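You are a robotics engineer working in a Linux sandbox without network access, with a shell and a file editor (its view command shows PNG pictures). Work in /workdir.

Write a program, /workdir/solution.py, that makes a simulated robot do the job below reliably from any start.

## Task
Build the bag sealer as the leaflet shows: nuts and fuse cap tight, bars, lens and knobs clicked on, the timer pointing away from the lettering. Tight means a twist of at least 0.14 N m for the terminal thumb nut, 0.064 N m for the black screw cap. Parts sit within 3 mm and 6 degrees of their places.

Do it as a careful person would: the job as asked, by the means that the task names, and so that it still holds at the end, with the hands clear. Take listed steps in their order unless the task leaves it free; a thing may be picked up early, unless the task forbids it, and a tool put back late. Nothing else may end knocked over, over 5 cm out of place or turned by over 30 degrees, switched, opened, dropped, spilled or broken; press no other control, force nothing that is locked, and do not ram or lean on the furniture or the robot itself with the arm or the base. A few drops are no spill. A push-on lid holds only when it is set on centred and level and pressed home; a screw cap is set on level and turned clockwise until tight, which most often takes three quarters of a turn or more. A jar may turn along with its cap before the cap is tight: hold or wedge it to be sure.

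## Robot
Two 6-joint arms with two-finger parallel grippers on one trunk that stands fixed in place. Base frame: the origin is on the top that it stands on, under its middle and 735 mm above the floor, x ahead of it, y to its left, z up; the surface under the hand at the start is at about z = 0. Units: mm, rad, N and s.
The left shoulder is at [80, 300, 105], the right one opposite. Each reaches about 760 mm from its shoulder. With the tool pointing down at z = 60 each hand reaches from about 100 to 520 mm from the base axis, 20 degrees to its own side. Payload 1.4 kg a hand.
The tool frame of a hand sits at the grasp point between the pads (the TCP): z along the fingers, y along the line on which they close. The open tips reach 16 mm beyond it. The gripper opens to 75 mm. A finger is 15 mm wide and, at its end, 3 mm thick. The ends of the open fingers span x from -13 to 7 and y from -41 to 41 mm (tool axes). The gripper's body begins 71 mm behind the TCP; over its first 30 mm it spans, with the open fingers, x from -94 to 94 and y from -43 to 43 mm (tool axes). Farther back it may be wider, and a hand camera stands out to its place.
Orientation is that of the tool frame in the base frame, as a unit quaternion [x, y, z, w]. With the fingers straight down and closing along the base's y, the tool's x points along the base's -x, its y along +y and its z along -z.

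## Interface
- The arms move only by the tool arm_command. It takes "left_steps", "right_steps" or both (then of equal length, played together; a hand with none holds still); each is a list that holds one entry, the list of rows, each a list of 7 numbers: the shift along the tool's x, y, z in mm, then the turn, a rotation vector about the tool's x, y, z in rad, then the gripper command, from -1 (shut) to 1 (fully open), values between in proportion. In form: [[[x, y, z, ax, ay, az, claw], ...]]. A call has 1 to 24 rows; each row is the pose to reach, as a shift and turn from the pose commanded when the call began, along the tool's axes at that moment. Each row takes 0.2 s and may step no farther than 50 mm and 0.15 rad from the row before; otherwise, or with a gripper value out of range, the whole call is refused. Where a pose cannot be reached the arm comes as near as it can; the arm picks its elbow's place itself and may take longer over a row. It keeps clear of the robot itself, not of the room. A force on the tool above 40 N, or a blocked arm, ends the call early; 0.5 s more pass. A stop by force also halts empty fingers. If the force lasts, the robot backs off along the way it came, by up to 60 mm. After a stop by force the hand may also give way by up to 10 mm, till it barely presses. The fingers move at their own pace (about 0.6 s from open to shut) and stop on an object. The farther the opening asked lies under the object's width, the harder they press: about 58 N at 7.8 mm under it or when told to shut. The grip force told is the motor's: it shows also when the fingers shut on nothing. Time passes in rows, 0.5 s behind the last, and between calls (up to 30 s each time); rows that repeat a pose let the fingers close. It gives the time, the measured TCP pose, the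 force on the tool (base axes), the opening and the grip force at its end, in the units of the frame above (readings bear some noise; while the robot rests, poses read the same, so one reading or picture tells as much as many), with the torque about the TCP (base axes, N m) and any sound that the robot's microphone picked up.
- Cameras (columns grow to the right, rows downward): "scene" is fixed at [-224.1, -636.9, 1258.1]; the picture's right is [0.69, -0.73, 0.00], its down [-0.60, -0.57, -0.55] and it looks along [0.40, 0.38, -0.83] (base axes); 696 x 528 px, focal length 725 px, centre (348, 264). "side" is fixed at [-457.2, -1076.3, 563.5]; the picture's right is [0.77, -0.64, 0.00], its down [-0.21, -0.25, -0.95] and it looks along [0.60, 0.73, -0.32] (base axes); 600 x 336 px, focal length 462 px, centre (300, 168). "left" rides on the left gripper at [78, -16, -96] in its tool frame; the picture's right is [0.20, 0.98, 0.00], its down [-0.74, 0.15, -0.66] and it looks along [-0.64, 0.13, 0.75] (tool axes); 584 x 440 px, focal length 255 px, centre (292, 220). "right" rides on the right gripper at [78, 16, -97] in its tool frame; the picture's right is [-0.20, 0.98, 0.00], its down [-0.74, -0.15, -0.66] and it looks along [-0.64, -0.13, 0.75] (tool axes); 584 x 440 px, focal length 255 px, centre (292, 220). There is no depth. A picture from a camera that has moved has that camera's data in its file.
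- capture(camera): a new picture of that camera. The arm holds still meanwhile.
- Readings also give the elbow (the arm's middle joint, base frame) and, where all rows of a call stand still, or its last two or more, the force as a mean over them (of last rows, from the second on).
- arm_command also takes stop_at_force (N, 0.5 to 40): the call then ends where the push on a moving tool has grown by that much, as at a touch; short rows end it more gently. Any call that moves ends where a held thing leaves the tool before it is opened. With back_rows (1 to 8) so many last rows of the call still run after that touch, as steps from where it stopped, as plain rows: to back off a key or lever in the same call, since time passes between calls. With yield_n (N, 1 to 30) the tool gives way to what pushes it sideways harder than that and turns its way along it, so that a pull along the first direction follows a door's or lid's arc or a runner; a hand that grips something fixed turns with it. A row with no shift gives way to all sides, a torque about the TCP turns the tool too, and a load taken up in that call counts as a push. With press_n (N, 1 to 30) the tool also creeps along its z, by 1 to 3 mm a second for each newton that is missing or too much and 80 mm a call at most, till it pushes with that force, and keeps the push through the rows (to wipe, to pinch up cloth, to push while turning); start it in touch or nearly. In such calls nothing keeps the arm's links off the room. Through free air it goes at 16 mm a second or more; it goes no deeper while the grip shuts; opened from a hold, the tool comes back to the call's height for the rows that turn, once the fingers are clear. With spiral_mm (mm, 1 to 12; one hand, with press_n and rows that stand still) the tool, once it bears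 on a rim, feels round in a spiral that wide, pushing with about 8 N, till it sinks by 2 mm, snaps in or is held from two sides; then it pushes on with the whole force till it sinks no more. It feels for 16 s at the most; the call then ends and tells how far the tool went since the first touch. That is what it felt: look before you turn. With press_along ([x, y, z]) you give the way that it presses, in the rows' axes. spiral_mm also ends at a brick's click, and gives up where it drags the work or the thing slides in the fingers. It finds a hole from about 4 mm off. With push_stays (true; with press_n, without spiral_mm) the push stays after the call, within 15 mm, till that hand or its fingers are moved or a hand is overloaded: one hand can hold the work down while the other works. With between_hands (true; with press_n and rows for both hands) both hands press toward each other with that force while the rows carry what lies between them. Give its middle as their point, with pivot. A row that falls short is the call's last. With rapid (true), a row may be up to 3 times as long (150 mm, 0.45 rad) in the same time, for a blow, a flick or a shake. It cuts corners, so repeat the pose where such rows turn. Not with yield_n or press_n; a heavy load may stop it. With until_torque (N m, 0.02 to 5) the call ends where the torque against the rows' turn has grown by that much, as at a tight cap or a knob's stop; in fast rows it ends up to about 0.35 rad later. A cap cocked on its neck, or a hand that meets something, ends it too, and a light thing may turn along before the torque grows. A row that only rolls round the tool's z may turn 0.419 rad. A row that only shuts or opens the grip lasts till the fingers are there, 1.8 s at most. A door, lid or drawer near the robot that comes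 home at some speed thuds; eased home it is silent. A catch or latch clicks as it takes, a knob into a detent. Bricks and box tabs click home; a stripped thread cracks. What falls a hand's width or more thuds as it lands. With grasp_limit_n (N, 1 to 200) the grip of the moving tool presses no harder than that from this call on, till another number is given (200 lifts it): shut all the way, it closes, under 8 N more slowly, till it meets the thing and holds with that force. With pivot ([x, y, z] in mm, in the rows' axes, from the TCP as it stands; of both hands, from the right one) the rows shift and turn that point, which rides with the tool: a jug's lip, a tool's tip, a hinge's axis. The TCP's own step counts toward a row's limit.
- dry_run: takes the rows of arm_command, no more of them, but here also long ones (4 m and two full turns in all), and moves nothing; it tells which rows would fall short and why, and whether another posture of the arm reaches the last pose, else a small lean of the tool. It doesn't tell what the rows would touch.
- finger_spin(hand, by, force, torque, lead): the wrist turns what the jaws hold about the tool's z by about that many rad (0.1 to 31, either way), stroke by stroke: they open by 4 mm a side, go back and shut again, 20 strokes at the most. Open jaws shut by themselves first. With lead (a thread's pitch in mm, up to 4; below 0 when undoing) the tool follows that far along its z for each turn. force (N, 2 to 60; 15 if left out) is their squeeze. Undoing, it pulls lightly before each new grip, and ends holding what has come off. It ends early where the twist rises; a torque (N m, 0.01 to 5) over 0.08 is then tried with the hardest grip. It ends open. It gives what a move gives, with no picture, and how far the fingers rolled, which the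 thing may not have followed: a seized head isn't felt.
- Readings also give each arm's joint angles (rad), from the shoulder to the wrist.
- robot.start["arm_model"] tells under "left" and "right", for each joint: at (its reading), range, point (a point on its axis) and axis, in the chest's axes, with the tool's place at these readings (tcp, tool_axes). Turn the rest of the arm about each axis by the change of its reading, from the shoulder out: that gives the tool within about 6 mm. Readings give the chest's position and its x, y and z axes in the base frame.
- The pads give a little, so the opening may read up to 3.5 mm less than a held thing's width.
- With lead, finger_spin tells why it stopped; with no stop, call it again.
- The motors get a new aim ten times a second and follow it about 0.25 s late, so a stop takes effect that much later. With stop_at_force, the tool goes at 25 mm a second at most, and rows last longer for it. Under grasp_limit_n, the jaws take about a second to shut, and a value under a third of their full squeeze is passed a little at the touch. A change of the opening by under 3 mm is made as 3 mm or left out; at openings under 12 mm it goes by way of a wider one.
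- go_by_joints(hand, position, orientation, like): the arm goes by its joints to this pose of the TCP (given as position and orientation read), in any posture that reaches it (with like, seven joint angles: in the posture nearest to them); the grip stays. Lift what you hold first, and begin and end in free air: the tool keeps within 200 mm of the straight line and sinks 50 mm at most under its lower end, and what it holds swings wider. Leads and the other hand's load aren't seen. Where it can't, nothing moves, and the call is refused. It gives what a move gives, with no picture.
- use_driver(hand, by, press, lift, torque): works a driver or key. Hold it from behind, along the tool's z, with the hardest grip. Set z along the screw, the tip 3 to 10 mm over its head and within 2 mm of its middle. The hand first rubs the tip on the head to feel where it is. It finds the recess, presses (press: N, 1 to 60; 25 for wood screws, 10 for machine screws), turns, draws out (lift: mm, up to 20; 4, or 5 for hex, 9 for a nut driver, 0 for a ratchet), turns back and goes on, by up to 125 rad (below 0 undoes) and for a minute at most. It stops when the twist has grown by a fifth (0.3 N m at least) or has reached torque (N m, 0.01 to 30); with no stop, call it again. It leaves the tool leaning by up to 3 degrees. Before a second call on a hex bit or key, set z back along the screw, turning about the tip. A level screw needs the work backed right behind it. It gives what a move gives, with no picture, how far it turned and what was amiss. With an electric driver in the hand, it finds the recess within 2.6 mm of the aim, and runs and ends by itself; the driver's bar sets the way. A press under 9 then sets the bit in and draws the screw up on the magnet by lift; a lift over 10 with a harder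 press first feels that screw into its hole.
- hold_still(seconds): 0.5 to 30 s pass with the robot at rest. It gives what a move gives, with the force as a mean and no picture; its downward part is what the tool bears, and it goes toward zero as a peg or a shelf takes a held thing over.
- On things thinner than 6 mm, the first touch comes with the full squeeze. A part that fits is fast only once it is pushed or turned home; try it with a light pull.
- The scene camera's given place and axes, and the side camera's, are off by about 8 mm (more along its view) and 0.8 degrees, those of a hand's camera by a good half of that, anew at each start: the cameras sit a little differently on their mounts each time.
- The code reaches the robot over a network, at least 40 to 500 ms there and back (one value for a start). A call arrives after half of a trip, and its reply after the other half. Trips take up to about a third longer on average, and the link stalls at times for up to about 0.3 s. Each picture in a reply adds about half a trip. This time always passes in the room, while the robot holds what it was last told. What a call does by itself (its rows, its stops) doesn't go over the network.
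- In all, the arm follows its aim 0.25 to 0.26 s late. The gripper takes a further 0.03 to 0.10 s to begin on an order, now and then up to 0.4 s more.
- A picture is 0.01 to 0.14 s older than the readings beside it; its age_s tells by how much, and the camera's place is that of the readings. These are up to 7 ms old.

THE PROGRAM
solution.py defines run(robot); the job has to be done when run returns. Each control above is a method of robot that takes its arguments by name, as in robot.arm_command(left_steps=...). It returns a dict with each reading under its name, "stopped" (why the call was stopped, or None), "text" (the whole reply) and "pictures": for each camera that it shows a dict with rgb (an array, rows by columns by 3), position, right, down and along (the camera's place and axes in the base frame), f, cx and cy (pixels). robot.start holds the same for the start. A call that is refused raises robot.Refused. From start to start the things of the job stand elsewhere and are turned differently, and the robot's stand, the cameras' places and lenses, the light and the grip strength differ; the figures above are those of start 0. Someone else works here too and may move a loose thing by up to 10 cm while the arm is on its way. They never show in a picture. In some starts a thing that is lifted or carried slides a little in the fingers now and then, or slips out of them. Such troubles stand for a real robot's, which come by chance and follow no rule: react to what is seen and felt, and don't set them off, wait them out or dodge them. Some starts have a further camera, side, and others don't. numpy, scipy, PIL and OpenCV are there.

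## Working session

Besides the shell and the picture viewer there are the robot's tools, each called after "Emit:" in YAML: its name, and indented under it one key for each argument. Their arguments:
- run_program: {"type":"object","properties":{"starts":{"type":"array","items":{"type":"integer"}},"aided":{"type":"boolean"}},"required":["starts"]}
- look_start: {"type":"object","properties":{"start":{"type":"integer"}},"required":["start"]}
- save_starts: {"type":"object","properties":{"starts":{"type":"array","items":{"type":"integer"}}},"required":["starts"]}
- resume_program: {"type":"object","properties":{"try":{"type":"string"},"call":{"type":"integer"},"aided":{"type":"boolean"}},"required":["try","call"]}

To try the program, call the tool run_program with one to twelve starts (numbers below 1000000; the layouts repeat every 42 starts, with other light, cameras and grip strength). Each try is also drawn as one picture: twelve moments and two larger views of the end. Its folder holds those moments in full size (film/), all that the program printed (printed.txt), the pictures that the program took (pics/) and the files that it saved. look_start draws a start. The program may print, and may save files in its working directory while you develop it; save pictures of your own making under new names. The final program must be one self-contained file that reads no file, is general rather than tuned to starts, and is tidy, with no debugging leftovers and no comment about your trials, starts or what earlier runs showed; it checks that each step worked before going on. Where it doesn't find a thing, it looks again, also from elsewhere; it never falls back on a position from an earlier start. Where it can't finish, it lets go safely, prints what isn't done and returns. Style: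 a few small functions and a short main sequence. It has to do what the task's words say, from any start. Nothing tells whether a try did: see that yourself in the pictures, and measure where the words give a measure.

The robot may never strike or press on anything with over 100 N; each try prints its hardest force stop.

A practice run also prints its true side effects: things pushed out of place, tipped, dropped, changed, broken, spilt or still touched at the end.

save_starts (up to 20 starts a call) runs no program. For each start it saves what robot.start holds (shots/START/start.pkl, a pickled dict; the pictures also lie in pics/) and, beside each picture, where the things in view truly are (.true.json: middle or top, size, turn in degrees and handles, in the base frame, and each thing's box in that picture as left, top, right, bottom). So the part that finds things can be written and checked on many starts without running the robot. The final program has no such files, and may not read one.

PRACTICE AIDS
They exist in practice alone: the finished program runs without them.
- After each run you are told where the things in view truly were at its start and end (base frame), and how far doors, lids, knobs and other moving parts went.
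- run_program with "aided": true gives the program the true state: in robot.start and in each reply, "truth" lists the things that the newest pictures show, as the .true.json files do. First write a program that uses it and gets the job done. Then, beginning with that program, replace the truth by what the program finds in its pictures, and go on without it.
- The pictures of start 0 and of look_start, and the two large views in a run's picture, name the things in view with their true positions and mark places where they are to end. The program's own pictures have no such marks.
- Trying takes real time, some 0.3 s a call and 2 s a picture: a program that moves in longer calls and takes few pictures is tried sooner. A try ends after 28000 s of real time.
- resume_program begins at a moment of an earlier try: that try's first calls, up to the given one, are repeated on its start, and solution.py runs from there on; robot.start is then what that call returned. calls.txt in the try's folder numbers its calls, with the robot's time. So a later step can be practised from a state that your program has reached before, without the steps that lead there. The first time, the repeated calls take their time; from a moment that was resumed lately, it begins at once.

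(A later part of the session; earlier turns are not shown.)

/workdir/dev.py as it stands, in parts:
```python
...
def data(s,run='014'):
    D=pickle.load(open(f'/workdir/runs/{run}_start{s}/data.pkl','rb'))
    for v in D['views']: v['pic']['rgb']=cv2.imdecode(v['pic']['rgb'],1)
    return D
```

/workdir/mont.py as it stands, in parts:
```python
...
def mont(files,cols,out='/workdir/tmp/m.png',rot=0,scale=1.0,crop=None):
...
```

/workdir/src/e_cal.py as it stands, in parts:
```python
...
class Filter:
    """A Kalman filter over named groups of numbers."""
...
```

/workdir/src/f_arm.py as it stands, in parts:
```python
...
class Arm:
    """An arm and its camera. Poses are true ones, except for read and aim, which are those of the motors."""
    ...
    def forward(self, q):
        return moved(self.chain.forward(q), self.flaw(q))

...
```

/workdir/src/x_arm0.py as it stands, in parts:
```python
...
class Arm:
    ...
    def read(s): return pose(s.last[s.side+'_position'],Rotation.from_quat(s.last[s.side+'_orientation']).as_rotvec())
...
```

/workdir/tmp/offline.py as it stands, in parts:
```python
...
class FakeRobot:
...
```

```bash
cd /workdir && cat src/x_log.py src/x_truth.py src/x_dev.py src/e3.py tmp/common.py tmp/plan1.py tmp/offline.py dev.py
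```

```text
import pickle,time
LOG=open('log.txt','w')
np.set_printoptions(suppress=True,linewidth=200,precision=2)
def log(*a): print(*a,file=LOG,flush=True)
def ori(p,pitch=0,yaw=0,roll=0):
    return pose(p)@turn(Z,yaw)@turn(Y,-pitch)@turn(Z,roll)@DOWN
def polar(s,az,r,z,pitch,roll=0):
    k=1 if s=='left' else -1; a=rad(az*k)
    return ori([60+r*np.cos(a),300*k+r*np.sin(a),z],pitch,az*k,roll*k)
DEG=np.r_[1,1,1,57.3,57.3,57.3]
NAMES={'insulator':'white insulator bar','strip':'heating strip','nut':'terminal thumb nut','cover':'brown non-stick cover','bar':'clamp bar','spring':'return spring','fuse':'fuse','timer':'white timer knob','lens':'orange lamp lens','cap':'black screw cap','lever':'sealer arm','pin':'red hinge pin','knob':'black push knob'}
def guess(part,t,sign=1):
    C=at(*t['centre'])@turn(Z,t['yaw'])
    R=turn(X,90+sign*t['tilt']) if part.name=='pin' else turn(X,sign*t['tilt'])
    return C@R@pose(-part.middle)
def cam_pose(p):
    T=np.eye(4); T[:3,:3]=Rotation.from_matrix(np.array([p[k] for k in ("right","down","along")]).T).as_matrix(); T[:3,3]=p['position']; return T
def draw(view,items,scale=2,crop=None,others=(),count=3000,gain=1.0):
    """items: (shape,T); green = supported, red = not"""
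    im=cv2.resize(np.clip(view.rgb*gain,0,255).astype(np.uint8),None,fx=scale,fy=scale,interpolation=cv2.INTER_CUBIC)
    for shape,T in items:
        e=Edges(view,shape,T,list(others),3,count)
        if not len(e.points): continue
        w=e.pull(np.zeros(len(e.points)),.8)[1]
        for (u,v),k in zip(view.pixels(e.points)[0],w):
            x,y=int(round((u+.5)*scale-.5)),int(round((v+.5)*scale-.5)); im[y:y+1+(scale>3),x:x+1+(scale>3)]=(0,255,0) if k>.5 else (255,255,0) if k>.25 else (255,0,0)
    if crop is not None:
        x0,y0,x1,y1=[int(c*scale) for c in crop]
        im=np.pad(im,((900,900),(900,900),(0,0)))[y0+900:y1+900,x0+900:x1+900]
    return np.ascontiguousarray(im[::-1,::-1])
def around(view,point,w,h=None):
    u,v=view.pixels(np.array(point,float))[0]; h=h or w
    u=np.clip(u,0,584); v=np.clip(v,0,440)
    return (int(u-w),int(v-h),int(u+w),int(v+h))
def refine(build,par,free,obs,blurs,prior=2.0,count=1200,verbose=True,inner=8):
    """obs: list of dict(view,T,cov,others[,T0,key,args]); fits par[free] and each pose (prior cov about T0). Obs with the same key share the pose step."""
    n=len(free); p0=dict(par)
    for o in obs: o.setdefault('T0',o['T'].copy())
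    for blur in blurs:
        cache={}; groups={}
        for i,o in enumerate(obs):
            a=o.get('args',())
            if a not in cache:
                sh=build(par,*a); cache[a]=sh,np.array([(build({**par,k:par[k]+1e-3},*a).points-sh.points)/1e-3 for k in free]).reshape(n,len(sh.points),3)
            shape,dP=cache[a]; T=o['T']; e=Edges(o['view'],shape,T,o.get('others',[]),int(2.5*blur)+2,count)
            if len(e.points)<5: continue
            P=place(inv(T),e.points); S=e.slope@T[:3,:3]
            ia,ib=shape.ends[e.edge].T; s=(norm(P-shape.points[ia],axis=1)/norm(shape.points[ib]-shape.points[ia],axis=1))[:,None]
            groups.setdefault(o.get('key',('i',i)),[]).append((o,e,np.c_[((dP[:,ia]*(1-s)+dP[:,ib]*s)*S).sum(2).T,S,np.cross(P,S)]))
        x=np.zeros(n); y={k:np.zeros(6) for k in groups}
        for it in range(inner):
            H=np.eye(n)/prior**2; g=np.array([p0[k]-par[k] for k in free])/prior**2; back=[]; stat=[]
            for key,G in groups.items():
                A=np.zeros((n+6,n+6)); b=np.zeros(n+6)
                for o,e,J in G:
                    d=J@np.r_[x,y[key]]; r,w=e.pull(d,blur); W=w/max(1,blur)**2*o.get('weight',1)
                    A+=J.T@(J*W[:,None]); b+=J.T@(W*r); stat.append((w.mean(),np.sqrt((w*(r-d)**2).sum()/(w.sum()+1e-9)))); o['stat']=stat[-1]
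                L=np.linalg.inv(o['cov']+1e-10*np.eye(6)); A[n:,n:]+=L; b[n:]+=L@twist(inv(o['T'])@o['T0'])
                K=np.linalg.inv(A[n:,n:]); H+=A[:n,:n]-A[:n,n:]@K@A[n:,:n]; g+=b[:n]-A[:n,n:]@K@b[n:]; back.append((key,K,A[n:,:n],b[n:]))
            x=np.linalg.solve(H,g) if n else np.zeros(0)
            for key,K,B,b in back: y[key]=K@(b-B@x)
        for k,d in zip(free,x): par[k]+=d
        for key,G in groups.items():
            for o,e,J in G: o['T']=moved(o['T'],y[key])
    if verbose:
        print('support %.2f rms %.2f n %d'%(*np.mean(stat,0),len(stat)))
        if n: print(' '.join('%s=%.2f%s'%(k,par[k],'?' if s>.3 else '') for k,s in zip(free,np.sqrt(np.diag(np.linalg.inv(H))))))
    return par
def run(robot):
    K=Filter(); A=Arm(robot,'left',K); A.anchor(); V=[]
    b=[t for t in robot.start['truth'] if t['name']=='sealer body'][0]; B=at(*b['centre'][:2])@turn(Z,b['yaw']); body=body_shape()
    p=robot.start['pictures']['left']; A.gain=TABLE/np.median(table_tone(p['rgb']),0)
    A.mount=inv(fit(fingers(75),np.eye(4),doubt((2.5,2.9,6),.4,A.given),[View(p,A.gain,A.given)]).T)@A.given
    for v in [(-30,330,175,9),(-55,230,175,5),(-70,330,175,9),(-45,340,175,9)]:
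        A.follow(A.chain.solve(polar('left',*v))[0]); V.append(A.look())
    def sights(V):
        S=[]
        for v in V:
            tool=moved(v.read,v.slopes@K['left']); v.T=tool@A.mount
            S.append(Sight(v,body,B,[],K.slopes(left=-adjoint(inv(B)@tool)@v.slopes),doubt(.3,.12,inv(B)@tool)))
        return S
    for blur in(20,5):
        F=align(sights(V),K.cov,400,blur); K.mean=K.mean+F.step
    K.cov=F.cov; log('support',F.support)
    rng=np.random.default_rng(1); pts=np.array([[0,0,20.]])
    def seen():
        v=A.look(); G=fit(body,B,doubt(1.5,.5,inv(B)@A.tool),[v],count=1500); return B@inv(G.T)@A.tool
    for n in range(8):
        p=place(B,[rng.uniform(-90,-20),rng.uniform(-30,30),125]); U=ori(p,rng.uniform(5,15),np.degrees(np.arctan2(p[1]-300,p[0]-60)),rng.uniform(-60,60))
        pts=np.array([[0,0,20.]]) if n%2 else np.array([[-80,0,10.],[80,0,10]])
        A.follow(A.solve(at(0,0,25)@U)[0]); A.follow(A.solve(U)[0]); t=A.reply['t']; goal=U
        for k in range(3):
            ok=A.settle(goal,pts,.3); S=seen(); e=place(U,pts)-place(S,pts); log(n,k,ok,'t %.0f'%(A.reply['t']-t),'true miss',e.ravel())
            goal=A.tool@inv(S)@U
    log(A.kicks*1e3)
import sys; sys.path.insert(0,'/workdir')
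from dev import *
globals().update(load('a_geom','b_kin','c_see','d_models','e_cal','x_dev'))
np.set_printoptions(suppress=True,linewidth=200,precision=2)
sys.path.insert(0,'/workdir/tmp'); from lay import things
OPEN=fingers(75); MASK=fingers(75,.7)
def views_of(s,run='014'):
    D=data(s,run); D['s']=s; V=[]; D['mount']={}
    for side in('left','right'):
        R=[(i,v) for i,v in enumerate(D['views']) if v['side']==side]; ch=Chain(D['model'][side],np.array([0,0,105.]))
        gain=TABLE/np.median(sum([table_tone(v['pic']['rgb']) for i,v in R],[]),0)
        M=inv(R[0][1]['read'])@cam_pose(R[0][1]['pic']); M=moved(M,np.mean([twist(inv(M)@inv(v['read'])@cam_pose(v['pic'])) for i,v in R],0))
        F=fit(OPEN,np.eye(4),doubt((2.5,2.9,6),.4,M),[View(v['pic'],gain,M) for i,v in R[:12:3]]); mount=inv(F.T)@M; D['mount'][side]=mount
        for i,v in R:
            tool=cam_pose(v['pic'])@inv(M); w=View(v['pic'],gain,tool@mount,[(MASK,inv(mount))]); w.rec=v; w.side=side; w.i=i; w.s=s; w.mount=mount; V.append(w)
            qa=ch.solve([v['aim'],v['read']])[0]; w.D=flaw_slopes(ch,v['q']); w.read=moved(tool,-w.D[:,:6]@(PLAY*np.tanh((qa[0]-qa[1])/.004))); w.tag=v['tag']
    V.sort(key=lambda w:w.i)
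    return V,D
def true_pose(D,name,k=0):
    b=[t for t in D['truth']+things(D['s']) if t['name']==name][k]; return at(*b['centre'][:2])@turn(Z,b['yaw'])
def calibrate(V,D,marks,verbose=False,size=(.7,.5),zt=.01):
    """marks: name->(shape,T0)"""
    K=Filter()
    for side in('left','right'): K.add(side,FLAW_MEAN,np.diag(FLAW_SIZE**2))
    for n,(sh,T) in marks.items(): K.add(n,np.zeros(6),doubt((size[0],size[0],.01 if n=="body" else zt),(.001,.001,size[1])))
    def upd(v): v.tool=moved(v.read,v.D@K[v.side]); v.T=v.tool@v.mount
    for blur in (20,5):
        S=[]
        for v in V:
            upd(v)
            for n,(sh,T0) in marks.items():
                T=moved(T0,K[n])
                if v.pixels(place(T,sh.points))[1].mean()<.2: continue
                A=adjoint(inv(T)@v.tool)
                S.append(Sight(v,sh,T,[(a,moved(b,K[m])) for m,(a,b) in marks.items() if m!=n],K.slopes(**{n:np.eye(6),v.side:-A@v.D}),doubt(.3,.12,inv(T)@v.tool))); S[-1].n=n
        F=align(S,K.cov,400,blur); K.mean=K.mean+F.step
    K.cov=F.cov
    for v in V: upd(v)
    if verbose:
        for s in S:
            T=moved(marks[s.n][1],K[s.n]); G=fit(s.shape,T,doubt(.6,.25,inv(T)@s.view.tool),[s.view],s.others)
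            print(s.view.i,s.view.side,s.n,'%.2f %d'%(G.support,G.points),twist(inv(s.view.tool)@G.T@inv(T)@s.view.tool)*[1,1,1,57,57,57])
    return K,F
def calibrated(s):
    V,D=views_of(s); C=pickle.load(open('/workdir/tmp/cams3.pkl','rb'))[s]
    for v,T in zip(V,C): v.T=T; v.tool=T@inv(v.mount)
    return V,D
def tray_pose(D,name):
    return true_pose(D,'heating strip')@at(0,-32) if 'parts' in name else true_pose(D,'fuse')@at(65,80)
exec(open('/workdir/tmp/offline.py').read())
LIFT=turn(Y,-9.5)
GO={'insulator':[SEAL],'strip':[SEAL@at(0,0,22)],'nut':[SEAL@at(-82,0,26),SEAL@at(82,0,26)],'cover':[SEAL],'bar':[SEAL@at(0,18.8,1.4),SEAL@at(0,-18.8,1.4)],'spring':[SPRING_PEG],'fuse':[HOLDER@at(0,0,2)],'timer':[DIAL@at(0,0,1.8)],'lens':[LAMP],'cap':[HOLDER@at(0,0,6)],'lever':[HINGE@LIFT],'pin':[HINGE@at(0,-19.6)@turn(X,90)],'knob':[HINGE@LIFT@at(262,0,10.5)]}
for s in map(int,sys.argv[1:]):
    t0=time.time(); R=FakeRobot(s); K=Filter(); arms=[Arm(R,a,K) for a in('left','right')]; TT=truth_of(s); P=parts(); seen={}
    for p in P:
        L=[t for t in TT if t['name']==NAMES[p.name]]; k=seen[p.name]=seen.get(p.name,-1)+1; p.k=k
        if k<len(L): p.T=guess(p,L[k])
    by={p.name:p for p in P}; b=[t for t in TT if t['name']=='sealer body'][0]; B=at(*b['centre'][:2])@turn(Z,b['yaw'])
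    W=[Thing('body',body_shape(),T=B),Thing('x',Shape([rod(55,0,400,BLACK,at(30,-20)),rod(50,0,300,BLACK,at(60,300)),rod(50,0,300,BLACK,at(60,-300))]),T=np.eye(4))]
    flat=lambda T:at(*T[:2,3])@turn(Z,np.degrees(np.arctan2(T[1,0],T[0,0])))
    if by['strip'].T is not None: W.append(Thing('blue',tray_shape(BLUE),T=flat(by['strip'].T)@at(0,-32)))
    if by['fuse'].T is not None: W.append(Thing('grey',tray_shape(GREY),T=flat(by['fuse'].T)@at(65,80)))
    out=[]
    for p in P:
        goal=B@GO[p.name][p.k]
        if p.T is None: out.append(p.name[:3]+':?'); continue
        G=Ground(W+[q for q in P if q is not p and q.T is not None]); res=[]
        for A in arms:
            a=options(A,p,p.T,G)[1]; c=options(A,p,goal,G)[1]; res.append(((a+c).min(),a.min(),c.min(),p.grips[(a+c).argmin(),2]))
        res=np.array(res); k=res[:,0].argmin(); f=lambda x:'%.0f'%x if x<99 else '-'
        out.append(p.name[:3]+':'+('LR'[k]+f(res[k,0]) if res[k,0]<9 else '(%s|%s>%s)'%(f(res[k,0]),f(res[:,1].min()),f(res[:,2].min()))))
        p.T=goal
    print(s,' '.join(out),flush=True)
print(time.time()-t0)
import sys,time; sys.path.insert(0,'/workdir'); sys.path.insert(0,'/workdir/tmp')
from dev import *
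from lay import things as truth_of
def log(*a): print(*a)
globals().update(load('a_geom','b_kin','c_see','d_models','e_cal','f_arm','g_plan','x_truth'))
np.set_printoptions(suppress=True,linewidth=200,precision=2)
class FakeRobot:
    def __init__(s,n): s.start=pickle.load(open(f'/workdir/shots/{n}/start.pkl','rb'))
import sys, json, pickle, glob, os
import numpy as np, cv2
from PIL import Image
from mont import mont
def load(*names):
    g={'__name__':'dev_'+names[0]}
    import types
    m=types.ModuleType(g['__name__']); sys.modules[g['__name__']]=m
    for n in names: exec(compile(open(f'/workdir/src/{n}.py').read(),f'/workdir/src/{n}.py','exec'),m.__dict__)
    return {k:v for k,v in m.__dict__.items() if not k.startswith('__')}
def pic(path):
    j=json.load(open(path[:-4]+'.json')); j['rgb']=np.array(Image.open(path).convert('RGB')); return j
STARTS=[1,2,3,7,9,10,12,16]
def data(s,run='014'):
    D=pickle.load(open(f'/workdir/runs/{run}_start{s}/data.pkl','rb'))
    for v in D['views']: v['pic']['rgb']=cv2.imdecode(v['pic']['rgb'],1)
    return D
```

```bash
cd /workdir && ls; ls tmp | head -100; ls start0/pics; cat mont.py; ls runs; ls runs/010_start0/pics | head -60
```

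```text
dev.py
kin.py
mont.py
pics
runs
shots
solution.py
src
start0
tmp
body1.pkl
body2.pkl
bodyfit.py
bodyfit2.py
bodyfit3.py
c1.py
cal1.py
cal2.py
cal3.py
cams0.pkl
cams1.pkl
cams2.pkl
cams2.py
cams3.pkl
close.py
col0.py
col1.py
colours.pkl
common.py
crops.py
fing0.py
fing1.pkl
fing1.py
fing2.pkl
fing2.py
fing3.py
fing4.py
fing5.py
fing6.py
fing7.py
fing8.pkl
fing8.py
lay.py
leaf.py
m.png
marks3.pkl
mos.py
o1.txt
o2.txt
offline.py
partfit.py
parts.pkl
plan1.py
play1.py
rect.py
trayfit.py
trayfit2.py
tri.py
000_left.json
000_left.png
000_right.json
000_right.png
000_scene.json
000_scene.png
000_side.json
000_side.png
import sys
from PIL import Image, ImageDraw
def mont(files,cols,out='/workdir/tmp/m.png',rot=0,scale=1.0,crop=None):
    ims=[Image.open(f).convert('RGB') if isinstance(f,str) else Image.fromarray(f) for f in files]
    if crop: ims=[i.crop(crop) for i in ims]
    if rot: ims=[i.rotate(rot,expand=True) for i in ims]
    if scale!=1: ims=[i.resize((int(i.width*scale),int(i.height*scale)),Image.LANCZOS) for i in ims]
    w=max(i.width for i in ims);h=max(i.height for i in ims)
    W=Image.new('RGB',(w*cols,h*((len(ims)+cols-1)//cols)))
    for k,i in enumerate(ims):
        if isinstance(files[k],str): ImageDraw.Draw(i).text((3,3),files[k].split('/')[-1][:-4],fill=(255,255,0))
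        W.paste(i,((k%cols)*w,(k//cols)*h))
    W.save(out)
if __name__=='__main__':
    import argparse
    a=argparse.ArgumentParser(); a.add_argument('f',nargs='+'); a.add_argument('-c',type=int,default=3); a.add_argument('-r',type=int,default=0); a.add_argument('-s',type=float,default=1); a.add_argument('-k',type=int,nargs=4)
    a=a.parse_args(); mont(a.f,a.c,rot=a.r,scale=a.s,crop=a.k)
004_start7
005_start0
006_start0
007_start0
008_start0
008_start5
009_start3
010_start0
011_start0
012_start5
013_start5
014_start1
014_start10
014_start12
014_start16
014_start2
014_start3
014_start7
014_start9
015_start1
015_start12
015_start2
015_start3
015_start9
016_start0
016_start9
017_start3
017_start9
000_left.json
000_left.png
000_right.json
000_right.png
000_scene.json
000_scene.png
000_side.json
000_side.png
003_right.json
003_right.png
007_right.json
007_right.png
010_right.json
010_right.png
014_right.json
014_right.png
017_right.json
017_right.png
021_right.json
021_right.png
024_right.json
024_right.png
028_right.json
028_right.png
031_right.json
031_right.png
035_right.json
035_right.png
038_right.json
038_right.png
042_right.json
042_right.png
046_right.json
046_right.png
051_right.json
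051_right.png
055_right.json
055_right.png
058_right.json
058_right.png
062_right.json
062_right.png
066_right.json
066_right.png
069_right.json
069_right.png
073_right.json
073_right.png
076_right.json
076_right.png
080_right.json
080_right.png
083_right.json
083_right.png
087_right.json
087_right.png
090_right.json
090_right.png
094_right.json
094_right.png
```

View /workdir/start0/pics/000_scene.png

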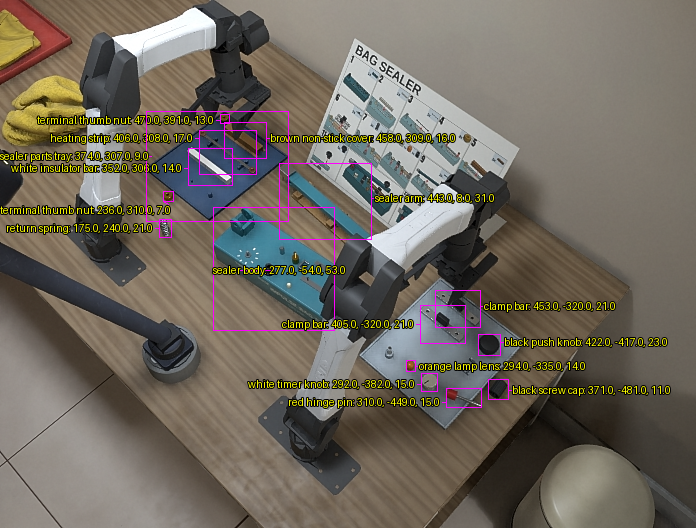

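```bash
cd /workdir && cat tmp/leaf.py; cat tmp/lay.py; cat shots/0/pics/000_scene.true.json | head -c 5000; ls pics | head
```

```text
exec(open('/workdir/tmp/common.py').read())
ims=[]
for s in (1,2,3,7,9,12,16,22,27,41):
    p=pic(f'shots/{s}/pics/000_scene.png') if os.path.exists(f'shots/{s}/pics/000_scene.png') else pic(glob.glob(f'shots/{s}/pics/*scene.png')[0])
    v=View(p,np.ones(3),cam_pose(p)); v.size=np.array([696,528])
    gy,gx=np.meshgrid(np.arange(700,-650,-2.5),np.arange(850,-50,-2.5)); uv,ok=v.pixels(np.stack([gx,gy,0*gx],-1))
    im=np.clip(v.colours(uv)*ok[...,None]*1.2,0,255).astype(np.uint8).copy()
    for x in (500,600): cv2.line(im,(0,int((850-x)/2.5)),(540,int((850-x)/2.5)),(255,0,0))
    cv2.line(im,(280,0),(280,360),(255,0,0)); cv2.putText(im,str(s),(2,12),0,.45,(255,255,0)); ims.append(im)
mont(ims[:9],3)
m=data(1)['model']['left']; print(np.array(m['range'])[JOINTS])
import json,glob,sys
import numpy as np
def things(s):
    T={}
    for f in glob.glob(f'/workdir/shots/{s}/pics/*.true.json'):
        for t in json.load(open(f))['things']:
            T[(t['name'],tuple(t['centre']))]=t
    return list(T.values())
if __name__=='__main__':
    by={}
    for s in list(range(42))+[42,43,44,84]:
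        for t in things(s): by.setdefault(t['name'],[]).append((s,t))
    for n,L in by.items():
        L2=[(s,t) for s,t in L if s<42]
        C=np.array([t['centre'] for s,t in L2])
        print(n,len(L2),L2[0][1]['size'],'x',C[:,0].min(),C[:,0].max(),'y',C[:,1].min(),C[:,1].max())
        print('    tilted:',[(s,t['tilt'],int(t['centre'][2])) for s,t in L2 if t['tilt']>2])
        if n in('sealer body','sealer arm','white insulator bar','heating strip','brown non-stick cover'): print('    yaw',[int(t['yaw']) for s,t in L2])
        if n in('return spring','glass fuse','black screw cap') or 'fuse' in n: print('    z',[int(t['centre'][2]) for s,t in L2 if t['tilt']<=2])
    for s in (0,42,84): print([(t['centre'],t['yaw']) for t in things(s) if t['name'] in('sealer body','return spring','orange lamp lens')])
{"time_s": 0.0, "things": [{"name": "sealer body", "centre": [277.0, -54.0, 53.0], "size": [350.0, 110.0, 106.0], "yaw": -83.0, "tilt": 0, "foot_top_z": [0.0, 106.0], "box": [213, 207, 334, 330]}, {"name": "white insulator bar", "centre": [352.0, 306.0, 14.0], "size": [130.0, 14.0, 16.0], "yaw": -88.0, "tilt": 0, "foot_top_z": [6.0, 22.0], "box": [188, 148, 232, 185]}, {"name": "heating strip", "centre": [406.0, 308.0, 17.0], "size": [180.0, 16.0, 4.0], "yaw": -88.0, "tilt": 0, "foot_top_z": [15.0, 19.0], "box": [199, 130, 256, 174]}, {"name": "brown non-stick cover", "centre": [458.0, 309.0, 16.0], "size": [108.0, 30.0, 20.0], "yaw": -88.0, "tilt": 0, "foot_top_z": [6.0, 26.0], "box": [224, 122, 266, 158]}, {"name": "return spring", "centre": [175.0, 240.0, 21.0], "size": [18.0, 18.0, 41.0], "yaw": 144.0, "tilt": 0, "foot_top_z": [0.0, 41.0], "box": [159, 219, 171, 237]}, {"name": "sealer arm", "centre": [443.0, 8.0, 31.0], "size": [328.0, 26.0, 35.0], "yaw": -93.0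, "tilt": 0, "foot_top_z": [13.0, 48.0], "box": [279, 163, 371, 239]}, {"name": "red hinge pin", "centre": [310.0, -449.0, 15.0], "size": [18.0, 64.0, 18.0], "yaw": -159.0, "tilt": 0, "foot_top_z": [6.0, 24.0], "box": [446, 388, 481, 407]}, {"name": "terminal thumb nut", "centre": [236.0, 310.0, 7.0], "size": [21.0, 21.0, 14.0], "yaw": -8.0, "tilt": 0, "foot_top_z": [0.0, 14.0], "box": [163, 191, 173, 201]}, {"name": "terminal thumb nut", "centre": [470.0, 391.0, 13.0], "size": [21.0, 21.0, 14.0], "yaw": -90.0, "tilt": 0, "foot_top_z": [6.0, 20.0], "box": [220, 114, 229, 123]}, {"name": "clamp bar", "centre": [405.0, -320.0, 21.0], "size": [100.0, 16.0, 30.0], "yaw": -90.0, "tilt": 0, "foot_top_z": [6.0, 36.0], "box": [420, 305, 465, 343]}, {"name": "clamp bar", "centre": [453.0, -320.0, 21.0], "size": [100.0, 16.0, 30.0], "yaw": -90.0, "tilt": 0, "foot_top_z": [6.0, 36.0], "box": [435, 290, 480, 327]}, {"name": "black push knob", "centre": [422.0, -417.0, 23.0], "size": [40.0, 40.0, 34.0], "yaw": -30.0, "tilt": 0, "foot_top_z": [6.0, 40.0], "box": [478, 334, 500, 355]}, {"name": "black screw cap", "centre": [371.0, -481.0, 11.0], "size": [23.0, 23.0, 30.0], "yaw": -85.0, "tilt": 89, "foot_top_z": [-5.0, 28.0], "box": [488, 379, 508, 399]}, {"name": "orange lamp lens", "centre": [294.0, -335.0, 14.0], "size": [16.0, 16.0, 16.0], "yaw": -166.0, "tilt": 0, "foot_top_z": [6.0, 23.0], "box": [406, 360, 415, 371]}, {"name": "white timer knob", "centre": [292.0, -382.0, 15.0], "size": [28.0, 28.0, 18.0], "yaw": 78.0, "tilt": 0, "foot_top_z": [6.0, 24.0], "box": [421, 373, 437, 391]}, {"name": "sealer parts tray", "centre": [374.0, 307.0, 9.0], "size": [210.0, 240.0, 18.0], "yaw": -88.0, "tilt": 0, "foot_top_z": [0.0, 18.0], "box": [146, 111, 288, 221]}]}
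```

```bash
cd /workdir && python3 - <<'E'
exec(open('/workdir/tmp/common.py').read())
D=data(1)
print([(i,v['side'][0],v['tag']) for i,v in enumerate(D['views'])])
ims=[v['pic']['rgb'][::-1,::-1] for v in D['views'] if v['tag']=='survey']
mont(ims[:12],4,scale=.7)
E
```

```text
[(0, 'l', 'survey'), (1, 'l', 'survey'), (2, 'l', 'survey'), (3, 'l', 'survey'), (4, 'l', 'survey'), (5, 'l', 'survey'), (6, 'l', 'survey'), (7, 'l', 'survey'), (8, 'l', 'survey'), (9, 'l', 'survey'), (10, 'l', 'survey'), (11, 'l', 'survey'), (12, 'l', 'survey'), (13, 'l', 'survey'), (14, 'l', 'survey'), (15, 'r', 'survey'), (16, 'r', 'survey'), (17, 'r', 'survey'), (18, 'r', 'survey'), (19, 'r', 'survey'), (20, 'r', 'survey'), (21, 'r', 'survey'), (22, 'r', 'survey'), (23, 'r', 'survey'), (24, 'r', 'survey'), (25, 'r', 'survey'), (26, 'r', 'survey'), (27, 'r', 'survey'), (28, 'r', 'survey'), (29, 'r', 'survey'), (30, 'l', 'body'), (31, 'l', 'body'), (32, 'l', 'body'), (33, 'l', 'body'), (34, 'l', 'body'), (35, 'l', 'body'), (36, 'l', 'body'), (37, 'l', 'body'), (38, 'l', 'body'), (39, 'l', 'body'), (40, 'l', 'white insulator bar'), (41, 'l', 'white insulator bar'), (42, 'l', 'heating strip'), (43, 'l', 'heating strip'), (44, 'l', 'brown non-stick cover'), (45, 'l', 'brown non-stick cover'), (46, 'l', 'return spring'), (47, 'l', 'return spring'), (48, 'l', 'terminal thumb nut'), (49, 'l', 'terminal thumb nut'), (50, 'l', 'terminal thumb nut'), (51, 'l', 'terminal thumb nut'), (52, 'l', 'sealer arm'), (53, 'l', 'sealer arm'), (54, 'l', 'sealer arm'), (55, 'l', 'sealer arm'), (56, 'l', 'sealer arm'), (57, 'r', 'body'), (58, 'r', 'body'), (59, 'r', 'body'), (60, 'r', 'body'), (61, 'r', 'body'), (62, 'r', 'body'), (63, 'r', 'body'), (64, 'r', 'body'), (65, 'r', 'red hinge pin'), (66, 'r', 'red hinge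 pin'), (67, 'r', 'clamp bar'), (68, 'r', 'clamp bar'), (69, 'r', 'clamp bar'), (70, 'r', 'clamp bar'), (71, 'r', 'black push knob'), (72, 'r', 'black push knob'), (73, 'r', 'black screw cap'), (74, 'r', 'black screw cap'), (75, 'r', 'orange lamp lens'), (76, 'r', 'orange lamp lens'), (77, 'r', 'white timer knob'), (78, 'r', 'white timer knob'), (79, 'r', 'fuse'), (80, 'r', 'fuse'), (81, 'r', 'sealer arm'), (82, 'r', 'sealer arm'), (83, 'r', 'sealer arm')]
```

View /workdir/tmp/m.png

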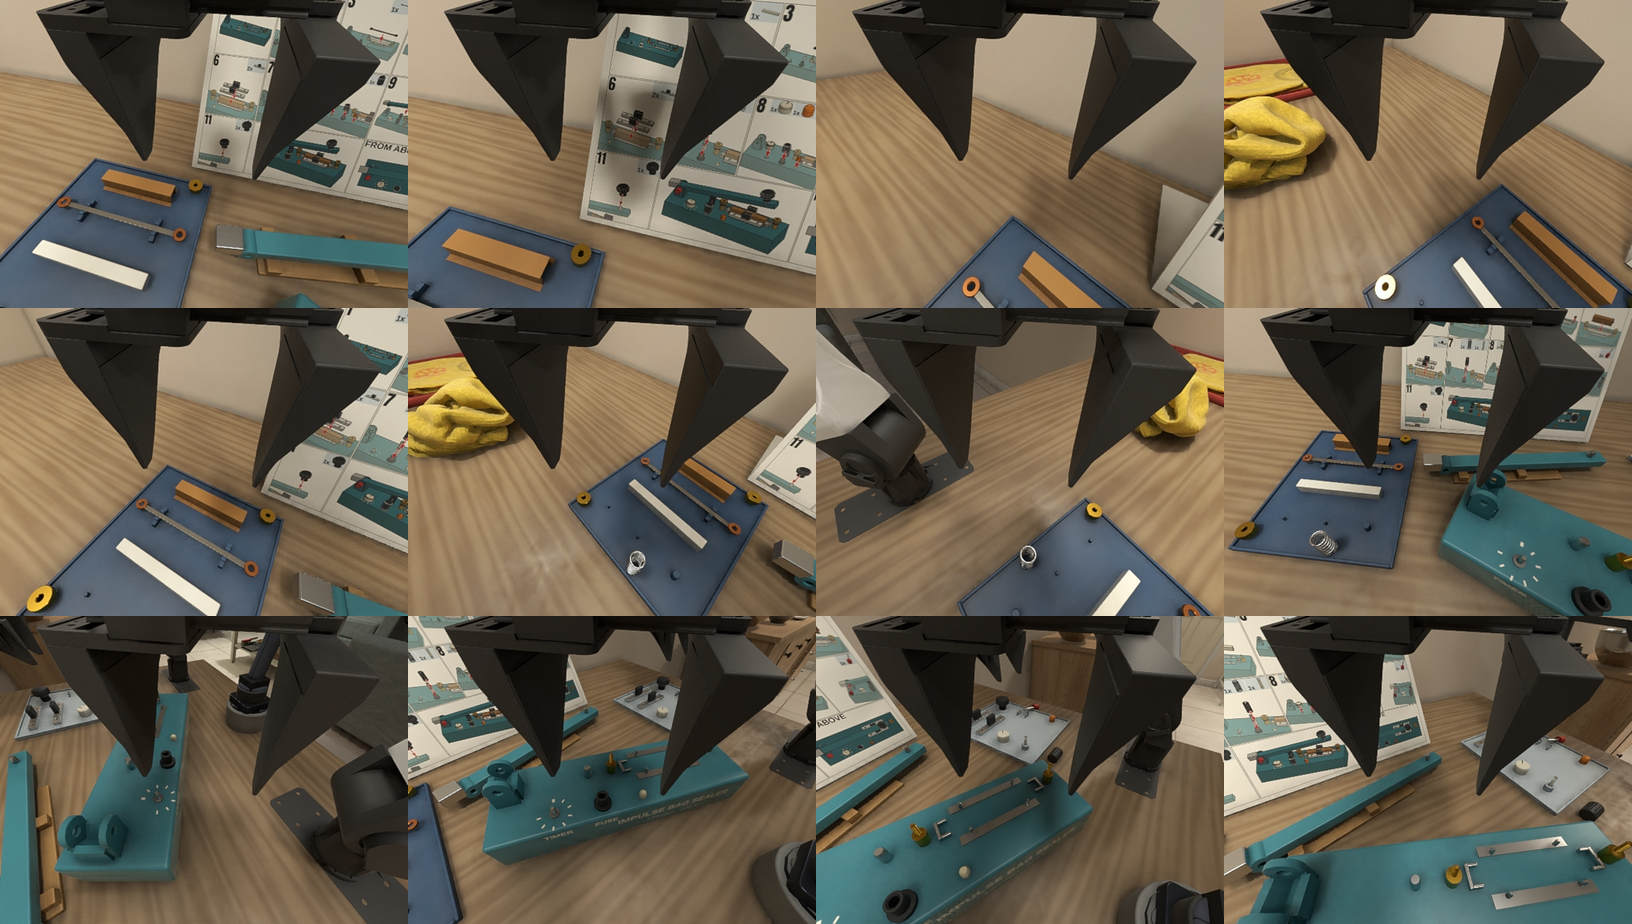

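```bash
cd /workdir && python3 - <<'E'
exec(open('/workdir/tmp/offline.py').read())
R=FakeRobot(0); K=Filter(); A=Arm(R,'left',K)
print(A.chain.points, A.chain.axes, A.chain.limits, A.q)
print(A.chain.forward(A.q+[0,.1,0,0,0,0])[:3,3]-A.chain.forward(A.q)[:3,3])
print([k for k in R.start.keys()])
print(R.start['text'][:1500])
E
python3 mont.py runs/011_start0/pics/*right.png -c 4 -s .6 -r 180; ls runs/011_start0/pics | head -30
```

```text
[[ 60.1  300.    64.  ]
 [ 80.1  300.   104.9 ]
 [192.41 299.94 343.9 ]
 [444.32 299.99 357.1 ]
 [483.32 299.98 282.8 ]
 [443.62 300.01 247.8 ]] [[ 0.    0.   -1.  ]
 [-0.    1.    0.  ]
 [-0.    1.    0.  ]
 [-0.    1.    0.  ]
 [ 1.    0.   -0.01]
 [ 0.01  0.    1.  ]] [[-2.58  3.02]
 [-1.54  2.06]
 [ 0.03  3.05]
 [-1.54  1.54]
 [ 0.03  3.11]
 [-2.06  2.06]] [0.01 0.44 1.32 1.39 1.56 0.02]
[ -0.39   0.   -31.9 ]
['stopped', 'text', 't', 'left_position', 'left_orientation', 'left_wrist_force', 'left_wrist_torque', 'left_finger_gap', 'left_grasp_force', 'left_joint angles', 'left_elbow', 'right_position', 'right_orientation', 'right_wrist_force', 'right_wrist_torque', 'right_finger_gap', 'right_grasp_force', 'right_joint angles', 'right_elbow', 'chest position', 'chest axes', 'pictures', 'arm_model']
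t: 0.0
left_position: [398.7, 293.7, 117.1]
left_orientation: [-0.003, 1.0, -0.006, -0.004]
left_wrist_force: [-0.3, -0.3, -0.1]
left_wrist_torque: [-0.03, -0.01, 0.01]
left_finger_gap: 75.0
left_grasp_force: 0.1
left_joint angles: [0.01, 0.44, 0.0, 1.319, 1.389, 1.559, 0.016]
left_elbow: [192.1, 298.9, 343.9]
right_position: [397.1, -292.6, 124.0]
right_orientation: [0.004, 1.0, 0.008, -0.009]
right_wrist_force: [0.1, 0.0, 0.9]
right_wrist_torque: [-0.01, -0.03, -0.01]
right_finger_gap: 75.0
right_grasp_force: 0.1
right_joint angles: [0.01, 0.447, 0.0, 1.283, 1.429, 1.553, 0.019]
right_elbow: [194.0, -298.9, 343.2]
chest position: [0.1, 0.0, 104.9]
chest axes: [[1.0, 0.0, 0.0], [0.0, 1.0, 0.0], [0.0, 0.0, 1.0]]
000_left.json
000_left.png
000_right.json
000_right.png
000_scene.json
000_scene.png
000_side.json
000_side.png
010_right.json
010_right.png
015_right.json
015_right.png
020_right.json
020_right.png
024_right.json
024_right.png
029_right.json
029_right.png
034_right.json
034_right.png
039_right.json
039_right.png
048_right.json
048_right.png
049_left.json
049_left.png
054_right.json
054_right.png
055_left.json
055_left.png
```

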